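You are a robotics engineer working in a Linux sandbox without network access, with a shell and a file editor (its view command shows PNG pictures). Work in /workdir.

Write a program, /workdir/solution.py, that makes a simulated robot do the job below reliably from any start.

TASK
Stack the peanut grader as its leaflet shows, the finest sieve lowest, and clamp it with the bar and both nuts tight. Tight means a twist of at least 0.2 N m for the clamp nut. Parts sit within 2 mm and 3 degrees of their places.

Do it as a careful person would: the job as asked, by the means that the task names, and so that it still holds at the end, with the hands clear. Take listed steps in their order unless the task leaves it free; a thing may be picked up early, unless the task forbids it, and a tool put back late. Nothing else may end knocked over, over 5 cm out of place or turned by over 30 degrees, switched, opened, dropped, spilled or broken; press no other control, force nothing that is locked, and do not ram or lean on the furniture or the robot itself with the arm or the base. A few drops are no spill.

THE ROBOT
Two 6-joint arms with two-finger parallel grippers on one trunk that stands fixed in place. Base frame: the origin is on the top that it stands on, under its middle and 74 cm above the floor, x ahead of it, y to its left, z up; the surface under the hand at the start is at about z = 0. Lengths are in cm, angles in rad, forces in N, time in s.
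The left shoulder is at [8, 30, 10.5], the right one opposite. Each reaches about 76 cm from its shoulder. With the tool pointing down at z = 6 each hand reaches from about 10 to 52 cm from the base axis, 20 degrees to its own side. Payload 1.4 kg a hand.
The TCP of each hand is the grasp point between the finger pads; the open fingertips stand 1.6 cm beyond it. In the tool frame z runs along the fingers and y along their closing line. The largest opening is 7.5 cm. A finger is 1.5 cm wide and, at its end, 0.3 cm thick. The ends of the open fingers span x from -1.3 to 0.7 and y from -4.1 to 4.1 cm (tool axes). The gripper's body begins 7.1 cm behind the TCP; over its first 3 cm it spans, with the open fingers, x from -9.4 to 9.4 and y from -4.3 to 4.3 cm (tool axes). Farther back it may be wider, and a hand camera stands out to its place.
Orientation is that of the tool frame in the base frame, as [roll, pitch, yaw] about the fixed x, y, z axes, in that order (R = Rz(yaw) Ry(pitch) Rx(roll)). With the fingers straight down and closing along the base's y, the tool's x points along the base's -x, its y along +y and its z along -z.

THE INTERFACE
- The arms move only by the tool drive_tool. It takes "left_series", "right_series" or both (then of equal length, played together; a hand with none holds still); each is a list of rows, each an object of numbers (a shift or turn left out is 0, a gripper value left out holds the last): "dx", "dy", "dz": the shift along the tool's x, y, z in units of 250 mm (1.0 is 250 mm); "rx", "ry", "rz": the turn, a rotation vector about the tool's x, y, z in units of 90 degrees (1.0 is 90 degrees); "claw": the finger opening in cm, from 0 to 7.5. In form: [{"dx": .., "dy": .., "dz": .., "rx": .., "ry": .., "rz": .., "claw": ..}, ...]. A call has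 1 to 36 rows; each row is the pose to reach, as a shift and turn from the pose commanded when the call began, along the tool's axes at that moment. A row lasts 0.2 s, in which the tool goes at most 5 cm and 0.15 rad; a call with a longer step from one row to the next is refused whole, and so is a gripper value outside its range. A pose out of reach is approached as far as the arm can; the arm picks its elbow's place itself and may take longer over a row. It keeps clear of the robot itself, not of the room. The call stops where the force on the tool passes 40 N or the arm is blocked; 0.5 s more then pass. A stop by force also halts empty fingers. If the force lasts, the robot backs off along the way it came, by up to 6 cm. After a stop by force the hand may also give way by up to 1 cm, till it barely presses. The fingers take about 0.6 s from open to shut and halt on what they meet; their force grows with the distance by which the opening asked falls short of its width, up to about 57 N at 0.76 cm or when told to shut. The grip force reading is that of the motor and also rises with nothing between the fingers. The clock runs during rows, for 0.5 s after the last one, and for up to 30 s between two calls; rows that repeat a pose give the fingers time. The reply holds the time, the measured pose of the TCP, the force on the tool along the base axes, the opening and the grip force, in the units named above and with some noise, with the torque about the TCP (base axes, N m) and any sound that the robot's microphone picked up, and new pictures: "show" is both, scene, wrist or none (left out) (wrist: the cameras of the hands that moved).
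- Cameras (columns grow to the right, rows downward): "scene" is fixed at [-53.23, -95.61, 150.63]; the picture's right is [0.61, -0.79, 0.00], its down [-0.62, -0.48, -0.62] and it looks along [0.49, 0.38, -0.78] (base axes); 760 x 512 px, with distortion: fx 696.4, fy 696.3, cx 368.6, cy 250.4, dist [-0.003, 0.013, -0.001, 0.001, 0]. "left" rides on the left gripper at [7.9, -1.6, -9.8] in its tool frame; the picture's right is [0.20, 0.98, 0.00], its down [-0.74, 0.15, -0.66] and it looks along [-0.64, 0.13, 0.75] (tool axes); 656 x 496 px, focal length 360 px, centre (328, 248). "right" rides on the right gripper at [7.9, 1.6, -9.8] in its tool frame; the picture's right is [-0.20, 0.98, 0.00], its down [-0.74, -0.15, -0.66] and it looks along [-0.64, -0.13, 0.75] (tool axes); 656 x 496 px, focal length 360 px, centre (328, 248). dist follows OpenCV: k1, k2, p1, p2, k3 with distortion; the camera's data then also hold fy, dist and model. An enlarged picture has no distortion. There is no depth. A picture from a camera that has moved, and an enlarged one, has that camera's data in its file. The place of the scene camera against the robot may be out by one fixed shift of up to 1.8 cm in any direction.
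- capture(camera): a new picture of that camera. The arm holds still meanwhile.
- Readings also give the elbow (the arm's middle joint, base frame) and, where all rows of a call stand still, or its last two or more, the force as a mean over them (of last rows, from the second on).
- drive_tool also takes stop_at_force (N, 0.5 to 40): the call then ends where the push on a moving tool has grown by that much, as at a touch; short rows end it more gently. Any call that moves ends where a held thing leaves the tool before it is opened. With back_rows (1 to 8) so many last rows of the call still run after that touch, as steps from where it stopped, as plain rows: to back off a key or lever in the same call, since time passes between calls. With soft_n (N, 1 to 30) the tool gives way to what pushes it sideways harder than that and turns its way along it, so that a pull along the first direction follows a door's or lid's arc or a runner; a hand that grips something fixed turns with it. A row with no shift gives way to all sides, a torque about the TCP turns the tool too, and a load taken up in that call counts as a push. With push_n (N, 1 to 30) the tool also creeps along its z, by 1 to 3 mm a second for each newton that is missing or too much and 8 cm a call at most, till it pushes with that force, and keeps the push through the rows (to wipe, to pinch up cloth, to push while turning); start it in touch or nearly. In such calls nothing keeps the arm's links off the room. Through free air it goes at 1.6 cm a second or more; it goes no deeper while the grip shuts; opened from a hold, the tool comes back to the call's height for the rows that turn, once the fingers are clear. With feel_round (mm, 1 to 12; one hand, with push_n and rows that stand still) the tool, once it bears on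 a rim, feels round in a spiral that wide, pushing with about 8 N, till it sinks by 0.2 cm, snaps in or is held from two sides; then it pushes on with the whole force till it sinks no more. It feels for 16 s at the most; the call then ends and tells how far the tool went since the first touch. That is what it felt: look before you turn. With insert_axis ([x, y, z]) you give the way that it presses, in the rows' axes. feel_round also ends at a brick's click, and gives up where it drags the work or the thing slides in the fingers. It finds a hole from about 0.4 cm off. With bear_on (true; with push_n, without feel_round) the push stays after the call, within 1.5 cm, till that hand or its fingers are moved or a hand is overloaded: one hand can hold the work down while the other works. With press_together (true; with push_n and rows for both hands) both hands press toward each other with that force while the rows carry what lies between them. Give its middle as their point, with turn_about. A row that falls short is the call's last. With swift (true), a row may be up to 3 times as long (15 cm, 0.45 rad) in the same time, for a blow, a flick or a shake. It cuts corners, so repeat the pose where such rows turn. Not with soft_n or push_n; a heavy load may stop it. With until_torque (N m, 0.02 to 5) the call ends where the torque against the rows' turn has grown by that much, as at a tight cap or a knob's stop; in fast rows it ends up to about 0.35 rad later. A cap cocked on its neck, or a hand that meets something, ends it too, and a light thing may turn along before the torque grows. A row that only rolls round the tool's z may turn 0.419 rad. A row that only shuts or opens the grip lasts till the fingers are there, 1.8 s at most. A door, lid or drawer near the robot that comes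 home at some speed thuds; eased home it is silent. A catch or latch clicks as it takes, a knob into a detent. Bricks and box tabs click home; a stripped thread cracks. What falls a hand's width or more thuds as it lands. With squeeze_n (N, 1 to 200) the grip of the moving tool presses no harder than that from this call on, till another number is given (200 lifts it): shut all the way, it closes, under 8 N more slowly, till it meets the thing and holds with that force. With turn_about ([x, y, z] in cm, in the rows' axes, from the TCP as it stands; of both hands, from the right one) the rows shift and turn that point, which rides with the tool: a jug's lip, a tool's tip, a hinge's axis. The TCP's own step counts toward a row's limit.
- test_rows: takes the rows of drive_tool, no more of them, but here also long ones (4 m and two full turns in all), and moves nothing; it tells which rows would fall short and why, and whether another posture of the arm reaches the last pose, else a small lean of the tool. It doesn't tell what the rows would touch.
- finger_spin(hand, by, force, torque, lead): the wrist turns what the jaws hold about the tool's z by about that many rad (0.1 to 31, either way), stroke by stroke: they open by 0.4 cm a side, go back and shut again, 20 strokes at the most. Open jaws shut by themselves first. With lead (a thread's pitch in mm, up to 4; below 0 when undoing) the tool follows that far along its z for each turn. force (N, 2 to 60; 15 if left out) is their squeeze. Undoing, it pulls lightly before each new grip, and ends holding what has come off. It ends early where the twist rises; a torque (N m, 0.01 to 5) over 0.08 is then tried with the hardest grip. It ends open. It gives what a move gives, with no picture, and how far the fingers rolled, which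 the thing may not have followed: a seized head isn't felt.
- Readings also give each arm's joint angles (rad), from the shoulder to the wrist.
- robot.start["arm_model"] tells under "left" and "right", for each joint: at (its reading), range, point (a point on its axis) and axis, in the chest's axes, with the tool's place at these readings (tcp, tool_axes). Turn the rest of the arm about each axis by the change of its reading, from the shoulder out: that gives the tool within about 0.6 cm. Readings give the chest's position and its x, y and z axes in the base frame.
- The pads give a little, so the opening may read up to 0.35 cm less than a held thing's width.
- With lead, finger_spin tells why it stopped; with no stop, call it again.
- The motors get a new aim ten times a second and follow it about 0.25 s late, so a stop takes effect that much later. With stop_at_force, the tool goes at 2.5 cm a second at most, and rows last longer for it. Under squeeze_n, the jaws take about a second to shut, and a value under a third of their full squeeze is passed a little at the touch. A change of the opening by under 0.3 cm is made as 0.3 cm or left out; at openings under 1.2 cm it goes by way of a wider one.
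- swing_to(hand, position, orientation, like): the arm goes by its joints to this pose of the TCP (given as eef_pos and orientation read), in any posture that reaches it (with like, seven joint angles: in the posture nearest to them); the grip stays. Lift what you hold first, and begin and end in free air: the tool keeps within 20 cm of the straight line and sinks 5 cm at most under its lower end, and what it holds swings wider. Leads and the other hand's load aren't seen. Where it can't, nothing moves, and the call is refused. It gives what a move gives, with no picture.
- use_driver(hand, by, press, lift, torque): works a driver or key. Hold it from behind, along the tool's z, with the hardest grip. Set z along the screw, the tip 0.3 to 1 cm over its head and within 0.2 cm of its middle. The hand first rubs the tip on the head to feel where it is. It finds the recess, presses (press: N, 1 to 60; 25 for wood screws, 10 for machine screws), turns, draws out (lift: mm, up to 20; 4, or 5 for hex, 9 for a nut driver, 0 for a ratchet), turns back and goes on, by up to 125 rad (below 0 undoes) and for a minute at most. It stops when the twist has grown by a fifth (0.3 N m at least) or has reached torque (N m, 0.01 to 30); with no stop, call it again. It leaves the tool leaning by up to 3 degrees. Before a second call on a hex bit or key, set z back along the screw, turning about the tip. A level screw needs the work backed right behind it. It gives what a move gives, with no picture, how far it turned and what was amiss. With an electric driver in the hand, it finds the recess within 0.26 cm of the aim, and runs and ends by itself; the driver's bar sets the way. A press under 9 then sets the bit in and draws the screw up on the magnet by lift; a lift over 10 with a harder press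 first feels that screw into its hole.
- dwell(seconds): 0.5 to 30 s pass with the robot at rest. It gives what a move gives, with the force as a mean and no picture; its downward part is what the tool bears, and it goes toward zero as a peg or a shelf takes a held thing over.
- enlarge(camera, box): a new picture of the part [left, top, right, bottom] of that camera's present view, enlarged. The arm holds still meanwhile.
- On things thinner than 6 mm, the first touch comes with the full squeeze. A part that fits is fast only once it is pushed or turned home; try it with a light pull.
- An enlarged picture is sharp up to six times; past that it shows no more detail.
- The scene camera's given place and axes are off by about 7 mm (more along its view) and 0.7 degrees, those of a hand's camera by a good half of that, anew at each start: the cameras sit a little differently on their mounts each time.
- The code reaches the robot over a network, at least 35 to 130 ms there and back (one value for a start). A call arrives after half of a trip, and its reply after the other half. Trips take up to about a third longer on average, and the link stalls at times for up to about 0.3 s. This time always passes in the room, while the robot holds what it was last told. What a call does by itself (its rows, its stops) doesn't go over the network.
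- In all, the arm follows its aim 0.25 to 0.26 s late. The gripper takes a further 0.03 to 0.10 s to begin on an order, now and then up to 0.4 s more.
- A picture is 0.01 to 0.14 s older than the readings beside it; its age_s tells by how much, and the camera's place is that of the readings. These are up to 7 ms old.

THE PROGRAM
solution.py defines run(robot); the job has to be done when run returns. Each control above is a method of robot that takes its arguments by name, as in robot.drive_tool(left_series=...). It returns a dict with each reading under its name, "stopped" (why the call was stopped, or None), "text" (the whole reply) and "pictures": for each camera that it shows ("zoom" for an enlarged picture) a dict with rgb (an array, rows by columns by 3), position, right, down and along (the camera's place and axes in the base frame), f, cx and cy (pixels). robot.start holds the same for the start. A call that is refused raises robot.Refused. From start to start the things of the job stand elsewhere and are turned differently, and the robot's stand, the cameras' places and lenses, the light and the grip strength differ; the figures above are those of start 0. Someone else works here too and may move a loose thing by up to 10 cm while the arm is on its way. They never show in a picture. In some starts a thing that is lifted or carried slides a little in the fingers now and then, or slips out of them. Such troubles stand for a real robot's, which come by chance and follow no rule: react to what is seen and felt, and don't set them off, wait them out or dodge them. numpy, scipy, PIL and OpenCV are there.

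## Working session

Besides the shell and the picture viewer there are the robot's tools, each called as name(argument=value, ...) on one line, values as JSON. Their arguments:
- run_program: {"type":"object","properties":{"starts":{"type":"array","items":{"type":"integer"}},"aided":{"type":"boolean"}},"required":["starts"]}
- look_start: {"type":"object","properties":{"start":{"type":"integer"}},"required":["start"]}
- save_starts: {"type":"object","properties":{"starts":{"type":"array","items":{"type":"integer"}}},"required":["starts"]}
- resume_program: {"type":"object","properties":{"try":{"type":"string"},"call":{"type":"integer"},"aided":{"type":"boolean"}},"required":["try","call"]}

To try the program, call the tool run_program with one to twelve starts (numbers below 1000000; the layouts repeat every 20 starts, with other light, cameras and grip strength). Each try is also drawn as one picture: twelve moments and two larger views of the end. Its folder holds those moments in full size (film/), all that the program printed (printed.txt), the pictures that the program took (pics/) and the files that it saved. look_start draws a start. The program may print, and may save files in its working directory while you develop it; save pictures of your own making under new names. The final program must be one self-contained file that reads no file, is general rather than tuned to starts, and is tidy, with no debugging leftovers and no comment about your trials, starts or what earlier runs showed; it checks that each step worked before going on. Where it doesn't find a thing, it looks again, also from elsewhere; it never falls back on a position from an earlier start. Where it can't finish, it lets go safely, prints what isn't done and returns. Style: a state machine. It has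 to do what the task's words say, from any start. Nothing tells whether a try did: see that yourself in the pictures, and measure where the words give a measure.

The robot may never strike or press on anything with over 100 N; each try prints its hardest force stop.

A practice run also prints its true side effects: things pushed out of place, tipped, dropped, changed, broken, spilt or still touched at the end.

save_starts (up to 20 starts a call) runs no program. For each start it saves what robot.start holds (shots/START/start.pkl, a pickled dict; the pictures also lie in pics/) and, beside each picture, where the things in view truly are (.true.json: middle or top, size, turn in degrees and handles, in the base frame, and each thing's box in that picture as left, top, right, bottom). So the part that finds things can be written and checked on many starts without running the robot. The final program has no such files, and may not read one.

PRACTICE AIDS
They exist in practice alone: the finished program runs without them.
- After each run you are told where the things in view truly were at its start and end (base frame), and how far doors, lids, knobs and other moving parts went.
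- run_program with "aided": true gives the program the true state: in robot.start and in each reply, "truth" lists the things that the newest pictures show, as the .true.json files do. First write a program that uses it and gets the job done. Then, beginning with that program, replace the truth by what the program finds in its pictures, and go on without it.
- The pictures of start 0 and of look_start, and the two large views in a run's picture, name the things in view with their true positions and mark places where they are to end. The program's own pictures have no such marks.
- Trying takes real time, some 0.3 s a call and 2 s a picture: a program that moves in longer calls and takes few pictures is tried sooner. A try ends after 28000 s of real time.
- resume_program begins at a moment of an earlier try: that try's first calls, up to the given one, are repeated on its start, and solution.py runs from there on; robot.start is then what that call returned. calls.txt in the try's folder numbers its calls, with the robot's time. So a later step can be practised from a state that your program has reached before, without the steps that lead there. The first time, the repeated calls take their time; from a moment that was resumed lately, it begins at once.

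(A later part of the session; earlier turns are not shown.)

```bash
cd /workdir; cat src/50_vision.py src/60_arm.py
```

```text
# ---------------------------------------------------------------------------------------------------
# Vision: shapes are laid over pictures, scored by their edges and colours, and fitted

DIRECTIONS = 8
COLOURS = ("red", "yellow", "green", "blue", "slate", "steel", "black", "wood")


def ramp(value, zero, one):
    return np.clip((value - zero) / (one - zero), 0, 1)


def white_balance(rgb):
    """Gains that make the pale parts of a picture grey."""
    pixels = rgb.reshape(-1, 3).astype(np.float32) + 1
    pale = pixels[(pixels.min(1) > 0.76 * pixels.max(1)) & (pixels.max(1) > 90) & (pixels.max(1) < 250)]
    if len(pale) < 2000:
        return np.ones(3, np.float32)
    return np.median(pale.mean(1, keepdims=True) / pale, axis=0)


def colour_maps(rgb):
    """How well each pixel matches each of COLOURS, from 0 to 1."""
    hue, saturation, value = cv2.split(cv2.cvtColor(cv2.GaussianBlur(rgb.astype(np.float32) / 255, (0, 0), 1.0),
                                                    cv2.COLOR_RGB2HSV))

    def near(middle, width):
        return ramp(np.abs(wrap(hue - middle, 360)), width + 8, width)

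    lit = ramp(value, 0.06, 0.12)
    yellow = near(50, 11) * ramp(saturation + 0.02 * (hue - 42), 0.72, 0.86) * lit
    surround = cv2.resize(cv2.blur(cv2.dilate(value[::4, ::4], np.ones((15, 15))), (9, 9)), value.shape[::-1])
    dark = ramp(value / np.maximum(surround, 0.35), 0.42, 0.28)
    return [near(0, 11) * ramp(saturation, 0.45, 0.6) * lit, yellow,
            near(112, 32) * ramp(saturation, 0.33, 0.47) * lit, near(222, 18) * ramp(saturation, 0.25, 0.55) * lit,
            near(205, 40) * ramp(saturation, 0.03, 0.12) * ramp(saturation, 0.62, 0.5) * ramp(value, 0.8, 0.65) * lit,
            ramp(saturation, 0.36, 0.22) * (1 - dark), dark * ramp(saturation * value, 0.14, 0.07),
            near(35, 12) * ramp(saturation, 0.22, 0.34) * (1 - yellow) * lit]


def camera_pose(picture):
    left, _, right = np.linalg.svd(np.column_stack([picture["right"], picture["down"], picture["along"]]))
    return pose(left @ right, picture["position"])


class Shot:
    """A picture with its camera's pose; parts that the robot covers can be blanked."""

    def __init__(self, picture, camera, gains):
        self.rgb, self.focal, self.camera, self.gains = picture["rgb"], picture["f"], camera, gains
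        self.centre = np.array([picture["cx"], picture["cy"]]) - 0.5
        smooth = cv2.GaussianBlur(np.log(self.rgb.astype(np.float32) + 20), (0, 0), 0.9)
        self.gradient = [cv2.Scharr(smooth, -1, dx, 1 - dx) / 32 for dx in (1, 0)]
        self.free = np.pad(np.ones(np.subtract(self.rgb.shape[:2], 6), np.uint8), 3)
        self.pyramid = []

    def pixels(self, points):
        local = apply(inverse(self.camera), points)
        return self.centre + self.focal * local[..., :2] / np.maximum(local[..., 2:], 0.5)

    def depth(self, points):
        return (points - self.camera[:3, 3]) @ self.camera[:3, 2]

    def shows(self, points):
        column, row = np.clip(np.round(self.pixels(points)), 0, np.subtract(self.free.shape[::-1], 1)).astype(int).T
        return (self.free[row, column] > 0) & (self.depth(points) > 2)

    def blank_hull(self, points, border):
        hull = cv2.convexHull(self.pixels(points).astype(np.int32))
        cv2.fillConvexPoly(self.free, hull, 0)
        cv2.polylines(self.free, [hull], True, 0, 2 * border)

    def blank_balls(self, balls):
        for ball, pixel, depth in zip(balls, self.pixels(balls[:, :3]), self.depth(balls[:, :3])):
            if depth > 2 * ball[3]:
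                cv2.circle(self.free, pixel.astype(int).tolist(), int(self.focal * ball[3] / depth), 0, -1)

    def maps(self, level):
        """Evidence for each edge direction and colour, at the picture's size halved level times."""
        if not self.pyramid:
            edges = [edge_strength(*self.gradient, np.cos(angle), np.sin(angle))[0]
                     for angle in np.arange(DIRECTIONS) * np.pi / DIRECTIONS]
            edges = [(edge / (edge + 0.04) * self.free).astype(np.float32) for edge in edges]
            colours, free = colour_maps(self.rgb * self.gains), self.free.astype(np.float32)
            for _ in range(6):
                edges = [cv2.dilate(edge, np.ones((3, 3))) for edge in edges]
                soft = np.array([cv2.GaussianBlur(edge, (0, 0), 1.0) for edge in edges])
                layers = np.concatenate([soft - 0.5 * soft.mean(0) - 0.15, np.array(colours) - 0.5]) * free
                self.pyramid.append(np.pad((100 * layers).astype(np.int8), ((0, 0), (1, 1), (1, 1))))
                edges = [edge[::2, ::2] for edge in edges]
                colours, free = [cv2.pyrDown(colour.astype(np.float32)) for colour in colours], cv2.pyrDown(free)
        return self.pyramid[min(level, 5)], 2 ** min(level, 5)

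    def nearest_edges(self, pixels, normals, reach):
        """For each pixel, how far along its normal an edge lies, and how clear that edge is."""
        shifts = np.arange(-reach - 1, reach + 1.01, 0.5)
        where = (pixels[:, None] + normals[:, None] * shifts[:, None]).astype(np.float32)
        gradient = [cv2.remap(part, where, None, cv2.INTER_LINEAR) for part in self.gradient]
        strength, across = edge_strength(*gradient, normals[:, None, :1], normals[:, None, 1:])
        peaks = np.zeros_like(strength)
        peaks[:, 2:-2] = strength[:, 2:-2] * (across[:, 2:-2] >= across[:, 3:-1]) * (across[:, 2:-2] > across[:, 1:-3])
        clear = peaks / (peaks + 0.03) * (peaks > 0.008)
        rows, best = np.arange(len(pixels)), np.maximum((clear * np.exp(-(shifts / reach) ** 2)).argmax(1), 2)
        before, peak, after = (across[rows, best + step] for step in (-2, 0, 2))
        fine = np.clip(0.5 * (after - before) / np.maximum(2 * peak - before - after, 1e-6), -0.5, 0.5)
        return shifts[best] + fine, clear[rows, best]


def edge_strength(dx, dy, cos, sin):
    across, along = (np.sqrt(np.einsum("...i,...i", part, part)) for part in (dx * cos + dy * sin, dx * sin - dy * cos))
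    return np.maximum(across - 1.3 * along, 0), across


class Overlay:
    """What a shot would show of some things in a scene, moved as one about a pivot."""

    def __init__(self, shot, scene, names, pivot, shapes=SHAPES):
        self.shot, self.pivot = shot, pose(np.eye(3), pivot)
        eye = shot.camera[:3, 3]
        rows, layers, weights = [], [], []
        for name in names:
            shape, frame = shapes[name], scene[name]
            lines = shape.edges + [flanks(tube, apply(inverse(frame), eye), count) for tube, count in shape.outlines]
            for label, part in [(None, np.vstack(lines))] + list(shape.spots.items()):
                rows.append(np.hstack([apply(frame, part[:, :3]), part[:, 3:] @ frame[:3, :3].T]))
                layer = -1 if label is None else DIRECTIONS + COLOURS.index(label.split()[-1])
                weight = 2.5 if label is None else -0.5 if label.startswith("not") else 1.0
                layers.append(np.full(len(part), layer))
                weights.append(np.full(len(part), weight))
        rows, layers, weights = np.vstack(rows), np.concatenate(layers), np.concatenate(weights)
        own = np.ones(len(rows), bool)
        for name in names:
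            own &= ~hidden(shapes[name].solids, scene[name], rows[:, :3], eye)
        for layer, weight in set(zip(layers, weights)):
            group = (layers == layer) & (weights == weight)
            weights[group] /= max(1, (group & own).sum())
        self.edge_count = (own & (layers < 0)).sum()
        for name in set(scene) - set(names) - {"board"}:
            own &= ~hidden(shapes[name].solids, scene[name], rows[:, :3], eye)
        own &= shot.depth(rows[:, :3]) > 2
        self.points, self.tangents = rows[own, :3] - pivot, rows[own, 3:]
        self.layers, self.weights = layers[own], weights[own]
        self.is_edge = self.layers < 0
        normals = self.project(np.zeros(6))[2]
        self.layers[self.is_edge] = np.round(bearing(normals) * DIRECTIONS / np.pi) % DIRECTIONS

    def project(self, step):
        """The edge points' places, pixels and normals, and how their pixels move along these with the step."""
        frame, shot = nudged(self.pivot, step), self.shot
        points = apply(frame, self.points[self.is_edge])
        pixels = shot.pixels(points)
        normals = (shot.pixels(points + 0.01 * self.tangents[self.is_edge] @ frame[:3, :3].T) - pixels)[:, ::-1] * [1, -1]
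        normals /= norm(normals)[:, None] + 1e-12
        rates = np.column_stack([normals * shot.focal, -((pixels - shot.centre) * normals).sum(1)])
        rates = rates @ shot.camera[:3, :3].T / np.maximum(shot.depth(points), 2)[:, None]
        return points, pixels, normals, np.hstack([rates, np.cross(points - frame[:3, 3], rates)])

    def evidence(self, steps, tolerance):
        """How much the picture speaks for each of the steps, allowing for so many pixels."""
        maps, scale = self.shot.maps(int(max(0, round(np.log2(tolerance / 2)))))
        lens = np.column_stack([np.eye(3)[:, :2] * self.shot.focal / scale, [*(self.shot.centre / scale + 1.5), 1]])
        matrices = (lens @ (inverse(self.shot.camera) @ nudged(self.pivot, steps))[:, :3]).astype(np.float32)
        homogeneous = np.vstack([self.points.T, np.ones(len(self.points))]).astype(np.float32)
        u, v, w = (matrices[:, row] @ homogeneous for row in range(3))
        w = np.maximum(w, 0.5)
        _, height, width = maps.shape
        cells = np.clip(v / w, 0, height - 1).astype(np.int32) * width + np.clip(u / w, 0, width - 1).astype(np.int32)
        return maps.ravel()[cells + (self.layers * height * width).astype(np.int32)] @ (self.weights / 100).astype(np.float32)

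    def polish(self, step, prior, reaches=(4, 3, 2, 2)):
        """Fit the edges from a nearby step; prior is the inverse covariance of steps about zero."""
        information, matched = prior, np.zeros(0)
        for reach in reaches:
            points, pixels, normals, rates = self.project(step)
            shown = self.shot.shows(points)
            if shown.sum() < 8:
                return Fit(step, np.linalg.inv(prior), -1.0, 0.0, 0.0)
            noise = np.hypot(0.6, 0.025 * self.shot.focal / self.shot.depth(points[shown]))
            gaps, clear = self.shot.nearest_edges(pixels[shown], normals[shown], max(reach, round(np.median(noise))))
            rates, change = rates[shown], np.zeros(6)
            for _ in range(3):
                misfit = (gaps - rates @ change) / noise
                weights = clear / noise ** 2 / (1 + (2 * misfit / reach) ** 2) * min(1, 40 / len(gaps))
                information = prior + rates.T @ (rates * weights[:, None])
                change = np.linalg.solve(information, rates.T @ (weights * gaps) - prior @ step)
            step = offset(self.pivot, nudged(nudged(self.pivot, step), change))
            matched = np.minimum(1, 2 * clear) * (np.abs(misfit) < 1.5)
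        seen = len(matched) / self.edge_count
        return Fit(step, np.linalg.inv(information), self.evidence(step[None], 2 * np.median(noise))[0], matched.mean(), seen)


@dataclass
class Fit:
    """A step of a shape, its covariance, the evidence for it, and the shares of edges matched and in view."""
    step: np.ndarray
    covariance: np.ndarray
    evidence: float
    matched: float
    seen: float
    frame: np.ndarray = None


def spread(shift, lift, tilt, yaw):
    return np.diag(np.square([shift, shift, lift, tilt * DEG, tilt * DEG, yaw * DEG]))


def locate(shot, scene, names, covariance, frame=None, shapes=SHAPES):
    """Find things near their places in the scene; covariance is that of the frame that they move with."""
    frame = scene[names[0]] if frame is None else frame
    overlay = Overlay(shot, scene, names, frame[:3, 3], shapes)
    prior = np.linalg.inv(covariance)
    points, _, _, rates = overlay.project(np.zeros(6))
    inside = norm(shot.pixels(points) - shot.centre) < 1.3 * norm(shot.centre)
    if inside.sum() < 8:
        return Fit(np.zeros(6), covariance, -1.0, 0.0, 0.0, frame)
    metric = rates[inside].T @ rates[inside] / inside.sum()
    tolerance = 2.0
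    while np.linalg.det(np.eye(6) + covariance @ metric / tolerance ** 2) > 60 ** 2:
        tolerance *= 2
    steps = 1.2 * RANDOM.normal(size=(2500, 6)) @ np.linalg.cholesky(covariance).T
    while tolerance >= 2:
        jitter = np.linalg.cholesky(np.linalg.inv(2 * prior + 2 * metric / tolerance ** 2)).T
        for scale in (1.0, 0.6):
            scores = overlay.evidence(steps, tolerance) - 0.004 * ((steps @ prior) * steps).sum(1)
            best = steps[np.argsort(-scores)[:60 if tolerance > 2 else 20]]
            steps = np.vstack([best, best[RANDOM.integers(len(best), size=700)] + scale * RANDOM.normal(size=(700, 6)) @ jitter])
        tolerance /= 2
    fit = max((overlay.polish(step, prior) for step in best[::4]),
              key=lambda each: each.evidence + each.matched * each.seen - 0.004 * each.step @ prior @ each.step)
    found = nudged(frame, fit.step)
    moved = scene | {name: found @ inverse(frame) @ scene[name] for name in names}
    last = Overlay(shot, moved, names, found[:3, 3], shapes)
    last.points = apply(pose(frame[:3, :3] @ found[:3, :3].T, np.zeros(3)), last.points)
    last.tangents, last.pivot = last.tangents @ found[:3, :3] @ frame[:3, :3].T, overlay.pivot
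    fit = last.polish(fit.step, prior, (3, 2, 2))
    fit.frame = nudged(frame, fit.step)
    return fit


def scan(shot, scene, name, middle, half, z, count=4):
    """The likeliest poses of a thing lying flat at height z within a rectangle, best first."""
    shape = SHAPES[name]
    pace = min(1.0, 0.3 * shape.radius) * (2 if name == "board" else 1)
    yaws = [0.0] if shape.round else np.arange(-90, 90, 7.5) * DEG
    yaws = np.arange(80, 101, 2.5) * DEG if name == "board" else yaws
    cell = 14.0
    across = np.arange(pace / 2 - cell / 2, cell / 2, pace)
    steps = np.zeros((len(across) ** 2, 6))
    steps[:, :2] = np.column_stack(grid(across, across))
    others = {other: frame for other, frame in scene.items() if other != name}
    hits = []
    counts = np.ceil(2 * np.asarray(half) / cell)
    for x, y in zip(*grid(*(centre + cell * (np.arange(n) - (n - 1) / 2) for centre, n in zip(middle, counts)))):
        place = np.array([x, y, z])
        if name != "board" and not shot.shows(place + steps[::7, :3]).any():
            continue
        tolerance = max(2.0, 0.8 * pace * shot.focal / max(shot.depth(place), 12))
        for yaw in yaws:
            frame = flat(x, y, z, yaw)
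            scores = Overlay(shot, {name: frame}, [name], place).evidence(steps, tolerance)
            for other, at in others.items():
                if other != "board" and SHAPES[other].round and shape.round and at[2, 3] < 3:
                    scores[norm(place[:2] + steps[:, :2] - at[:2, 3]) < 0.6 * (SHAPES[other].radius + shape.radius)] = -9
            hits += [(scores[index], shifted(frame, steps[index, :3])) for index in np.argsort(-scores)[:3]]
    poses = []
    for _, frame in sorted(hits, key=lambda hit: -hit[0]):
        if len(poses) < count and all(norm(offset(frame, kept) * [1, 1, 0, 0, 0, 7]) > 2.5 for kept in poses):
            poses.append(frame)
    return poses


def finger_shape(opening):
    """The outline of the two fingers, in the tool's frame."""
    corners = np.array([[0.68, -0.04, 1.31], [-0.58, -0.03, 1.22], [-4.66, 0.2, -3.31], [0.71, 0.26, 1.5],
                        [0.73, 0.76, -1.3], [0.69, 2.39, -5.11], [0.73, 0.34, -5.51]]) + [0, opening / 2, 0]
    lines = ((0, 1, 5), (1, 2, 20), (3, 4, 16), (4, 5, 20), (0, 6, 10))
    return Shape([], [segment(corners[a] * [1, side, 1], corners[b] * [1, side, 1], count)
                      for side in (1, -1) for a, b, count in lines], [], {})


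def gripper_hulls(opening):
    """Convex pieces that cover the gripper as its own camera sees it, in the tool's frame."""
    levels = ((1.6, -0.6, 0.3), (-1.3, -2.9, 0.78), (-5.4, -6.5, 2.65), (-6.5, -7.5, 2.75))
    hulls = [[(x, side * (opening / 2 + y), z) for z, far, thick in pair for x in (0.73, far) for y in (0, thick)]
             for side in (1, -1) for pair in zip(levels, levels[1:])]
    half = max(4.3, opening / 2 + 2.7)
    return [np.array(hull) for hull in hulls + [list(zip(*grid([0.75, -9.4], [-half, half], [-5.6, -7.5])))]]
# ---------------------------------------------------------------------------------------------------
# Driving the arms

FRICTION = np.array([0.006, 0.022, 0.02, 0.026, 0.019, 0.017])
SQUEEZE = 200


class Arm:
    """One arm. Its joints are soft, so commands lead the wanted angles by what friction holds back."""

    def __init__(self, robot, hand):
        self.robot, self.hand, self.reply = robot, hand, robot.start
        picture = robot.start["pictures"][hand]
        self.given_mount = inverse(self.reading) @ camera_pose(picture)
        self.mount, self.offsets = self.given_mount, np.zeros(6)
        self.gains = white_balance(picture["rgb"])
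        self.lag = np.array([-FRICTION, FRICTION])
        self.command = None
        self.load = None

    @property
    def reading(self):
        rot = Rotation.from_euler("xyz", self.reply[self.hand + "_orientation"]).as_matrix()
        return pose(rot, self.reply[self.hand + "_eef_pos"])

    @property
    def joints(self):
        return joints_for(self.hand, self.reading)

    @property
    def tool(self):
        """Where the tool truly is, as far as the calibration knows."""
        return forward(self.hand, self.joints + self.offsets)

    @property
    def opening(self):
        return self.reply[self.hand + "_opening"]

    def commanded(self):
        """The commanded pose; where that is unknown, the arm is first told to stay as it is."""
        if self.command is None:
            here, keys = self.reading, ("_eef_pos", "_orientation", "_joint angles")
            position, orientation, like = (list(self.reply[self.hand + key]) for key in keys)
            try:
                self.reply = self.robot.swing_to(hand=self.hand, position=position, orientation=orientation, like=like)
            except self.robot.Refused:
                pass
            self.command = here
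        return self.command

    def send(self, commands, claw=None, **options):
        ends = [self.commanded()] + list(commands)
        commands = np.concatenate([straight(start, end, 4.5, 0.14) for start, end in zip(ends, ends[1:])])
        for first in range(0, len(commands), 36):
            batch = commands[first:first + 36]
            steps = offset(np.eye(4), inverse(self.command) @ batch) / ([25] * 3 + [np.pi / 2] * 3)
            rows = [dict(zip(("dx", "dy", "dz", "rx", "ry", "rz"), step.tolist())) for step in steps]
            if claw is not None:
                rows[0]["claw"] = float(claw)
            self.reply = self.robot.drive_tool(**{self.hand + "_series": rows}, **options)
            self.command = batch[-1]
            if self.reply["stopped"] or "out of reach" in self.reply["text"]:
                self.command = None
                raise Trouble(f"the {self.hand} hand was stopped ({self.reply['stopped'] or 'out of reach'})")

    def follow(self, tools, free=True):
        """Move through true tool poses. In free air, the friction is learnt from where the joints come to rest."""
        push = joints_for(self.hand, self.commanded()) - self.joints
        held, run, commands = self.joints, np.zeros(6), []
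        for aim in joints_for(self.hand, np.asarray(tools)) - self.offsets:
            change = np.where(np.abs(aim - held) > 0.0015, aim - held, 0)
            push = np.where(change == 0, 0.5 * push, np.where(change > 0, self.lag[1], self.lag[0]))
            run, held = np.where(run * change > 0, run, 0) + change, held + change
            commands.append(np.clip(held + push, JOINT_LOW + 0.01, JOINT_HIGH - 0.01))
        self.send(forward(self.hand, np.array(commands + commands[-1:] * 2)))
        if free:
            if norm(self.tool[:3, 3] - tools[-1][:3, 3]) > 2.0:
                raise Trouble(f"the {self.hand} hand is held back")
            observed = commands[-1] - self.joints
            for lag, sign in zip(self.lag, (-1, 1)):
                sound = (sign * run > 0.012) & (np.abs(observed - sign * FRICTION) < FRICTION)
                lag[sound] += 0.5 * (observed - lag)[sound]

    def line(self, goal, shift=1.5, free=True):
        self.follow(straight(self.tool, goal, shift), free)

    def settle(self, goal, tolerance=0.07, tries=5):
        """Creep up on a pose in free air."""
        aim = joints_for(self.hand, goal) - self.offsets
        for _ in range(tries):
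            error = offset(self.tool, goal)
            if norm(error[:3]) < tolerance and norm(error[3:]) < tolerance / 9:
                break
            short = aim - self.joints
            push = joints_for(self.hand, self.commanded()) - self.joints
            lag = np.where(short > 0, self.lag[1], self.lag[0])
            push = np.where(np.abs(short) > 0.0012, np.where(push / lag > 0.7, push, 0.8 * lag) + short, 0.6 * push)
            self.send([forward(self.hand, self.joints + push)] * 2)

    def relax(self):
        """Stop pushing: command the pose that the arm has."""
        self.send([self.reading])

    def open(self, opening):
        if abs(self.opening - opening) > 0.25:
            self.send([self.commanded()] * 2, claw=opening, squeeze_n=SQUEEZE)

    def shut(self, squeeze=SQUEEZE):
        self.send([self.commanded()] * 2, claw=0, squeeze_n=squeeze)

    def shot(self, picture, masked=True):
        tool = self.tool
        shot = Shot(picture, tool @ self.mount, self.gains)
        shot.arm, shot.joints = self, self.joints
        for hull in gripper_hulls(self.opening) if masked else ():
            shot.blank_hull(apply(tool, hull), 5)
        return shot

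    def look(self):
        self.send([self.commanded()], show="wrist")
        return self.shot(self.reply["pictures"][self.hand])


class Calibration:
    """A Kalman filter over each arm's joint offsets and camera mount, and the stand's place and turn."""

    def __init__(self, world):
        self.world = world
        self.state = np.zeros(27)
        self.covariance = np.diag(np.square(([0.03] * 6 + [0.35] * 3 + [0.009] * 3) * 2 + [1, 1, 1]))

    @staticmethod
    def part(arm):
        return slice(0, 12) if arm.hand == "left" else slice(12, 24)

    def tool(self, shot, state):
        return forward(shot.arm.hand, shot.joints + state[..., self.part(shot.arm)][..., :6])

    def camera(self, shot, state):
        return self.tool(shot, state) @ nudged(shot.arm.given_mount, state[..., self.part(shot.arm)][..., 6:])

    @staticmethod
    def stand(state):
        return flat(state[..., 24], state[..., 25], BOARD_TOP, state[..., 26])

    def reset_stand(self, frame, shift, yaw):
        """Start anew from a guess at the stand's pose."""
        self.state[24:] = *frame[:2, 3], bearing(frame[:3, 0])
        self.covariance[24:], self.covariance[:, 24:] = 0, 0
        self.covariance[24:, 24:] = np.diag(np.square([shift, shift, yaw]))
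        self.publish()

    def linearised(self, shot, expected, seen, state):
        """The misfit between a frame that the state expects and the camera saw, its slopes, and the joints' play."""
        states = state + 1e-5 * np.vstack([np.zeros(27), np.eye(27)])
        misfits = offset(expected(states), self.camera(shot, states) @ inverse(shot.camera) @ seen)
        slopes = (misfits[1:] - misfits[0]).T / 1e-5
        joints = slopes[:, self.part(shot.arm)][:, :6]
        return misfits[0], slopes, joints @ joints.T * 0.003 ** 2 + spread(0.04, 0.04, 0.15, 0.15)

    def doubt(self, shot):
        """The covariance of the stand's pose as a shot would show it."""
        _, slopes, play = self.linearised(shot, self.stand, self.stand(self.state), self.state)
        return slopes @ self.covariance @ slopes.T + play

    def observe(self, shot, expected, fit):
        state = self.state
        for _ in range(3):
            misfit, slopes, play = self.linearised(shot, expected, fit.frame, state)
            gain = self.covariance @ slopes.T @ np.linalg.inv(slopes @ self.covariance @ slopes.T + play + 2 * fit.covariance)
            state = self.state - gain @ (misfit + slopes @ (self.state - state))
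        self.state, self.covariance = state, self.covariance - gain @ slopes @ self.covariance
        self.publish()

    def publish(self):
        world = self.world
        for arm in world.arms.values():
            own = self.state[self.part(arm)]
            arm.offsets, arm.mount = own[:6], nudged(arm.given_mount, own[6:])
        if "stand" in world.things:
            change = self.stand(self.state) @ inverse(world.things["stand"])
            for name in ["stand"] + world.built:
                world.things[name] = change @ world.things[name]
```

```bash
cd /workdir; cat src/70_eyes.py src/80_job.py src/90_run.py; cat lib/dev.py lib/dv.py
```

```text
# ---------------------------------------------------------------------------------------------------
# Finding and measuring things

PARTS = STACK + ("bar",) + NUTS
WORK_MIDDLE, WORK_HALF = (35.0, 0.0), (28.0, 49.0)


def is_sound(fit, matched=0.45, seen=0.2):
    return fit.matched > matched and fit.seen > seen and fit.evidence > 0.55 * fit.seen


def best_of(fits):
    return max(fits, key=lambda fit: fit.evidence + 0.5 * fit.matched * fit.seen, default=None)


class Eyes:
    """Keeps the world's things up to date from the three cameras."""

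    def __init__(self, robot, world):
        self.robot, self.world = robot, world
        self.calibration = Calibration(world)
        picture = robot.start["pictures"]["scene"]
        self.scene_camera, self.scene_gains = camera_pose(picture), white_balance(picture["rgb"])
        self.empty_places = []

    def scene_shot(self, picture):
        shot = Shot(picture, self.scene_camera, self.scene_gains)
        for arm in self.world.arms.values():
            shot.blank_balls(arm_balls(arm.hand, arm.joints + arm.offsets, arm.opening))
        return shot

    def overview(self):
        """The work area from the scene camera, put together from four enlarged pictures."""
        whole = self.robot.start["pictures"]["scene"]
        size = np.array(whole["rgb"].shape[1::-1])
        corners = np.column_stack(grid([6, 62], self.middle()[1] + np.array([-50, 50]), [0, 5]))
        pixels = np.clip(Shot(whole, self.scene_camera, self.scene_gains).pixels(corners), 0, size)
        tile = size * np.clip((np.ptp(pixels, axis=0) / size).max(), 0.4, 1) / 2
        middle = np.clip((pixels.min(0) + pixels.max(0)) / 2, tile, size - tile)
        tiles = [[self.robot.enlarge(camera="scene", box=np.r_[corner, corner + tile].tolist())["pictures"]["zoom"]
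                  for corner in (middle + tile * [column, row] for column in (-1, 0))] for row in (-1, 0)]
        rgb = np.vstack([np.hstack([picture["rgb"] for picture in row]) for row in tiles])
        return self.scene_shot(tiles[0][0] | {"rgb": rgb})

    def middle(self):
        return self.world.things["board"][:2, 3] if "board" in self.world.things else WORK_MIDDLE

    def calibrate_mount(self, arm, picture):
        shapes = {"fingers": finger_shape(arm.opening)}
        shot = arm.shot(picture, masked=False)
        fit = locate(shot, {"fingers": arm.tool}, ["fingers"], spread(0.45, 0.45, 0.7, 0.7), shapes=shapes)
        if fit.matched > 0.5:
            self.calibration.observe(shot, lambda state: self.calibration.tool(shot, state), fit)

    def guess_stand(self, shot):
        """A first idea of board and stand from the scene camera; tells how clear the stand was."""
        things = self.world.things
        things.pop("stand", None)
        fit = None
        for name, middle, half, z in (("board", WORK_MIDDLE, (14, 35), 0), ("stand", None, (14, 28), BOARD_TOP)):
            guesses = scan(shot, things, name, middle or self.middle(), half, z)
            fit = best_of(locate(shot, things | {name: frame}, [name], spread(1.2, 0.01, 0.2, 4)) for frame in guesses)
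            if fit is None:
                raise Trouble(f"the {name} is not in sight")
            things[name] = fit.frame
        self.calibration.reset_stand(fit.frame, 2.5, 4 * DEG)
        return fit

    def see_stand(self, shot, skip=()):
        """Find the stand, with what is built on it, where it is expected, and learn from it."""
        scene = {name: frame for name, frame in self.world.things.items() if name not in skip}
        names = ["stand"] + [name for name in self.world.built if name not in skip]
        fit = locate(shot, scene | self.carried(shot.arm), names, 2 * self.calibration.doubt(shot) + spread(0.1, 0.05, 0.2, 0.4))
        return fit if is_sound(fit, seen=0.1) else None

    def seek_stand(self, shot):
        """Look for the stand all round the place where it was thought to be."""
        things, calibration = self.world.things, self.calibration
        names = ["stand"] + self.world.built
        fits = []
        for guess in [things["stand"]] + scan(shot, {}, "stand", things["stand"][:2, 3], (14, 14), BOARD_TOP):
            guess = flat(*guess[:3, 3], bearing(things["stand"][:3, 0]) + wrap(offset(things["stand"], guess)[5], np.pi))
            scene = {name: guess @ inverse(things["stand"]) @ things[name] for name in names}
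            for doubt in (spread(1.5, 1.2, 2.5, 5), spread(0.7, 0.7, 2, 3)):
                fits.append(locate(shot, scene | self.carried(shot.arm), names, doubt))
                scene = {name: fits[-1].frame @ inverse(scene["stand"]) @ scene[name] for name in names}
        fit = best_of(fits)
        if not is_sound(fit, 0.55):
            return None
        step = offset(things["stand"], fit.frame)
        if step @ np.linalg.solve(calibration.doubt(shot) + fit.covariance, step) > 30:
            calibration.reset_stand(fit.frame, 3.0, 5 * DEG)
        return fit

    def learn_stand(self, shot, skip=()):
        """Take the stand from a hand camera's shot; gives its fit, in that shot's own axes, or None."""
        fit = self.see_stand(shot, skip) or self.seek_stand(shot)
        if fit is not None:
            self.calibration.observe(shot, self.calibration.stand, fit)
            camera = self.calibration.camera(shot, self.calibration.state)
            fit.frame, shot.camera = camera @ inverse(shot.camera) @ fit.frame, camera
        return fit

    def refine_board(self, shots, doubt):
        things = self.world.things
        for shot in shots:
            fit = locate(shot, things, ["board"], doubt + spread(0.2, 0.15, 0.15, 0.3))
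            if is_sound(fit, 0.4, 0.03):
                things["board"], doubt = flat(*fit.frame[:2, 3], 0, bearing(fit.frame[:3, 0])), fit.covariance

    def align_scene_camera(self, shot):
        """Correct the scene camera's pose by board and stand, which the hands have measured."""
        for doubt in (spread(2.5, 1.0, 0.8, 1.5), spread(0.6, 0.6, 0.5, 0.5)):
            fit = locate(shot, self.world.things, ["board", "stand"], doubt)
            if is_sound(fit, 0.3):
                self.scene_camera = shot.camera = self.world.things["board"] @ inverse(fit.frame) @ shot.camera

    @staticmethod
    def carried(arm):
        return {} if arm.load is None else {arm.load.name: arm.tool @ arm.load.frame}

    def edge_gap(self, frame):
        """How far inside the board's edge a place lies."""
        x, y, _ = apply(inverse(self.world.things["board"]), frame[:3, 3])
        return min(38 - abs(x), 17 - abs(y))

    def resting(self, name, frame):
        """The poses in which a thing may lie at about this place: flat, or leaning on the board's edge."""
        shape, board, gap = SHAPES[name], self.world.things["board"], self.edge_gap(frame)
        x, y, yaw = *frame[:2, 3], bearing(frame[:3, 0])
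        poses = [flat(x, y, BOARD_TOP if gap > -1 else 0, yaw)]
        if -shape.radius < gap < 1.5 and name not in NUTS:
            along, across, _ = apply(inverse(board), frame[:3, 3])
            out = board[:3, 0] * np.sign(along) if 38 - abs(along) < 17 - abs(across) else board[:3, 1] * np.sign(across)
            out = out if shape.round else frame[:3, 0] * np.sign(out @ frame[:3, 0])
            poses.append(pose(upright(UP + 0.2 * out) @ turn(2, yaw), [x, y, 0.19 * shape.radius if shape.round else 1.1]))
        return poses

    def spot(self, name, shots, middle=None, half=WORK_HALF):
        """Search shots for a loose part; gives whether it was found."""
        things = self.world.things
        things.pop(name, None)
        fits = []
        for shot in shots:
            eye = shot.camera[:3, 3]
            for guess in scan(shot, things, name, (WORK_MIDDLE[0], self.middle()[1]) if middle is None else middle, half, 1.0, 3):
                for frame in self.resting(name, guess):
                    slide = (guess[:3, 3] - eye) * (frame[2, 3] - guess[2, 3]) / (guess[2, 3] - eye[2])
                    doubt = spread(0.2 + 0.1 * SHAPES[name].radius, 0.2, 1 + 3 * (slant(frame) > 0), 0.01 if SHAPES[name].round else 4)
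                    fits.append(locate(shot, things | {name: shifted(frame, slide * [1, 1, 0])}, [name], doubt))
        fit = best_of(fit for fit in fits if is_sound(fit, 0.3, 0.3) and self.is_open_place(name, fit.frame))
        if fit is not None:
            things[name] = fit.frame
        return fit is not None

    def is_open_place(self, name, frame):
        """Whether a part can lie here: not inside another, and not where a close look showed none."""
        if any(SHAPES[other].height == SHAPES[name].height and norm(place - frame[:2, 3]) < 2 for other, place in self.empty_places):
            return False
        return all(norm(at[:2, 3] - frame[:2, 3]) > 0.6 * max(SHAPES[other].radius, SHAPES[name].radius)
                   for other, at in self.world.things.items() if other not in (name, "board", "stand", "bar") and name != "bar")

    def measure(self, name, shot):
        """A close look at a part before it is gripped; gives whether it is there."""
        things, shape = self.world.things, SHAPES[name]
        frame = things[name]
        yaw = 0.01 if shape.round else 4
        guesses = [(frame, spread(0.7, 0.3, 1.0 if slant(frame) < 2 * DEG else 4, yaw))]
        if frame[2, 3] < 2 * BOARD_TOP and self.edge_gap(frame) < shape.radius + 1:
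            guesses += [(rest, spread(0.7, 0.3, 4, yaw)) for rest in self.resting(name, frame)]
        fit = best_of(locate(shot, things | {name: guess}, [name], doubt) for guess, doubt in guesses)
        if not is_sound(fit, 0.55, 0.4):
            fit = best_of([fit, locate(shot, things, [name], spread(1.3, 0.8, 7, yaw))])
        if is_sound(fit, 0.45, 0.3):
            things[name] = fit.frame
        return is_sound(fit, 0.45, 0.3)

    def in_hand(self, arm, shot, loose=1.0):
        """Measure how the load lies in the fingers; gives whether it was seen there."""
        name = arm.load.name
        tool = shot.camera @ inverse(arm.mount)
        frame = tool @ arm.load.frame
        pad = apply(tool, np.array([0, 0, 0.8]))
        axes = np.kron(np.eye(2), tool[:3, :3])
        scene = self.world.things | {name: frame}
        fits = []
        for scale in (loose, 4 * loose):
            slack = np.square(np.array([0.15, 0.05, 0.15, 0.8 * DEG, 2 * DEG, 0.8 * DEG]) * scale + [0, 0.03, 0, 0, 0, 0])
            grip = pose(frame[:3, :3], pad)
            fits.append(locate(shot, scene, [name], axes @ np.diag(slack) @ axes.T, grip))
            fits[-1].frame = fits[-1].frame @ inverse(grip) @ frame
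            if is_sound(fits[-1], 0.6):
                break
        fit = best_of(fits)
        if is_sound(fit, 0.4):
            arm.load.frame = inverse(tool) @ fit.frame
        return is_sound(fit, 0.4)
# ---------------------------------------------------------------------------------------------------
# The job, as a state machine: each state is a method that gives the next state

NESTING = RING_HEIGHT - SKIRT
WIDTHS = {"lid": (2.2, 3.0), "bar": (1.9, 2.7), **{name: (2.2, 3.1) for name in NUTS},
          **{name: (0.12, 0.9) for name in STACK[:-1]}}


class Job:
    def __init__(self, robot):
        self.robot = robot
        self.world = World()
        self.world.arms = {hand: Arm(robot, hand) for hand in SIDE}
        self.eyes = Eyes(robot, self.world)
        self.shots = []
        self.name = None
        self.plan = None
        self.tight = []
        self.setbacks = {}
        self.calibrated = False

    # ----- shared moves

    def travel(self, arm, goal, want=2.5):
        self.make_way(arm)
        arm.follow(self.world.route(arm, goal, want))

    def park(self, arm):
        rest = rest_pose(self.world, arm)
        if norm(offset(arm.tool, rest)[:3]) > 6:
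            arm.follow(self.world.route(arm, rest, 3.0))

    def make_way(self, arm):
        for other in self.world.arms.values():
            if other is not arm:
                self.park(other)

    def view(self, arm, target, nearest, farthest, merit):
        """Take a picture of a point from the pose that merit likes best; None if the arm can't see it."""
        self.make_way(arm)
        tools = view_poses(self.world, arm, target, nearest, farthest, arm.opening)
        if len(tools) == 0:
            return None
        self.travel(arm, tools[np.argmax(merit(tools))], 3.0)
        return arm.look()

    # ----- getting to know the place

    def survey(self):
        """Find board and stand roughly, and lift the hands above the posts."""
        eyes, pictures = self.eyes, self.robot.start["pictures"]
        for arm in self.world.arms.values():
            eyes.calibrate_mount(arm, pictures[arm.hand])
        eyes.guess_stand(eyes.scene_shot(pictures["scene"]))
        seen = False
        for arm in self.world.arms.values():
            if norm(arm.tool[:2, 3] - self.world.things["stand"][:2, 3]) < 24:
                seen |= eyes.learn_stand(arm.shot(pictures[arm.hand])) is not None
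        for arm in self.world.arms.values():
            arm.open(2.0)
            arm.follow(self.world.route(arm, rest_pose(self.world, arm, 26.0), ROOMY))
        if not seen:
            eyes.guess_stand(eyes.overview())
        return self.calibrate

    def calibrate(self):
        """Let each hand's camera see the stand from several sides, till its joint offsets are known."""
        things = self.world.things
        for arm in self.world.arms.values():
            used = []

            def merit(tools):
                joints = joints_for(arm.hand, tools)
                fresh = np.min([norm(joints - old) for old in used] + [np.full(len(tools), 1.3)], axis=0)
                return fresh - 0.15 * norm(joints - arm.joints) - 9 * (len(used) < 1) * (tools[:, 2, 3] < 24)

            for _ in range(9):
                shot = self.view(arm, things["stand"][:3, 3] + 4 * UP, 22, 38, merit)
                if shot is not None and self.eyes.learn_stand(shot) is not None:
                    used.append(shot.joints)
                    self.shots.append(shot)
                if len(used) == 4:
                    break
            else:
                raise Trouble(f"the {arm.hand} camera does not find the stand")
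        self.calibrated = True
        return self.take_stock

    def take_stock(self):
        """Find the board exactly, and every part that the pictures so far and an overview show."""
        eyes = self.eyes
        for arm in self.world.arms.values():
            self.park(arm)
        for shot in self.shots:
            shot.camera = eyes.calibration.camera(shot, eyes.calibration.state)
        eyes.refine_board(self.shots, spread(2.5, 0.01, 0.01, 1.5))
        overview = eyes.overview()
        eyes.align_scene_camera(overview)
        for name in SIEVES + ("lid", "pan", "bar") + NUTS:
            eyes.spot(name, [overview] + self.shots)
        self.shots = []
        return self.choose
def run(robot):
    Job(robot).work()
import sys,time,pickle,copy,traceback; sys.path.insert(0,'/workdir'); sys.path.insert(0,'/workdir/lib')
import main as m; from main import *
from dv import draw,bright,from_truth
np.set_printoptions(precision=2,suppress=True,linewidth=200)
STD=('t:','stops so far','left_','right_','chest','head pan','right joints allow','left joints allow')
LOG=None
def log(*a):
    global LOG
    if LOG is None: LOG=open('log.txt','w')
    print(*a,file=LOG,flush=True)
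class Tap:
    def __init__(s,robot): s.r=robot; s.n=0; s.start=robot.start; s.Refused=robot.Refused; s.truth=robot.start.get('truth'); s.t=0
    def __getattr__(s,k):
        f=getattr(s.r,k)
        def g(**a):
            r=f(**a); s.n+=1; x=[l for l in r['text'].split('\n') if not l.startswith(STD) and l.strip() and 'picture' not in l]; s.truth=r.pop('truth',None) or s.truth; s.t=r.get('t',s.t)
            if k not in('capture','enlarge') and (x or r['stopped']): log(f'      [{s.n} {k}]',r['stopped'],' | '.join(x)[:300])
            return r
        return g
SHOTS=[]
def install(tap):
    init=Shot.__init__
    def shot_init(s,p,c,g):
        init(s,p,c,g); s.id=len(SHOTS); s.call=tap.n; s.truth=tap.truth; SHOTS.append(None)
    Shot.__init__=shot_init
    loc=m.locate
    def locate_(shot,scene,names,cov,frame=None,shapes=SHAPES):
        f=loc(shot,scene,names,cov,frame,shapes); f.shot=shot.id
        if SHOTS[shot.id] is None:
            SHOTS[shot.id]=1; pickle.dump(dict(jpg=cv2.imencode('.png',shot.rgb)[1],f=shot.focal,c=shot.centre+.5,gains=shot.gains,free=np.packbits(shot.free),hand=getattr(getattr(shot,'arm',None),'hand','scene'),truth=shot.truth,call=shot.call,joints=getattr(shot,'joints',None)),open(f's{shot.id}.pkl','wb'))
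        pickle.dump((shot.id,shot.camera,dict(scene),list(names),cov,frame,None if shapes is SHAPES else shapes,copy.copy(f)),open('fits.pkl','ab')); locate_.n+=1
        log(f'        fit {locate_.n-1} s{shot.id} {names[0]}{"+" if len(names)>1 else ""} ev {f.evidence:.2f} m {f.matched:.2f} seen {f.seen:.2f} step {f.step[:3]} {f.step[3:]/DEG}')
        return f
    locate_.n=0; m.locate=locate_
def errors(job,tap,names=None):
    if not tap.truth: return ''
    L=from_truth(tap.truth); out=[]
    for n,T in job.world.things.items():
        if names and n not in names: continue
        c=[L[k] for k in (NUTS if n in NUTS else [n]) if k in L]
        if c:
            e=min((T[:3,3]-x[:3,3] for x in c),key=norm); out.append(f'{n} {e}')
    return ' '.join(out)
from feas import *; from vw import sheet; import pickle,main
np.set_printoptions(precision=2,suppress=True,linewidth=200)
def bright(rgb): return (255*(rgb/255.)**0.7).astype(np.uint8)
def draw(shot,scene,names,im=None,col=(255,0,255),shapes=SHAPES,r=14):
    im=bright(shot.rgb) if im is None else im
    o=Overlay(shot,scene,list(names),np.zeros(3),shapes); P,uv,_,_=o.project(np.zeros(6))
    for u in uv[shot.shows(P)]: cv2.circle(im,tuple(np.round(u*16).astype(int)),r,col,-1,cv2.LINE_AA,4)
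    return im
def classes(rgb):
    pal=np.array([[255,0,0],[255,255,0],[0,200,0],[0,0,255],[0,190,220],[255,255,255],[255,0,255],[150,100,40]]); M=np.array(colour_maps(rgb))*np.array([1,1,1,1,1,.9,.95,1])[:,None,None]
    return (pal[M.argmax(0)]*M.max(0)[...,None]).astype(np.uint8)
def start(k): return pickle.load(open(f'/workdir/shots/{k}/start.pkl','rb'))
```

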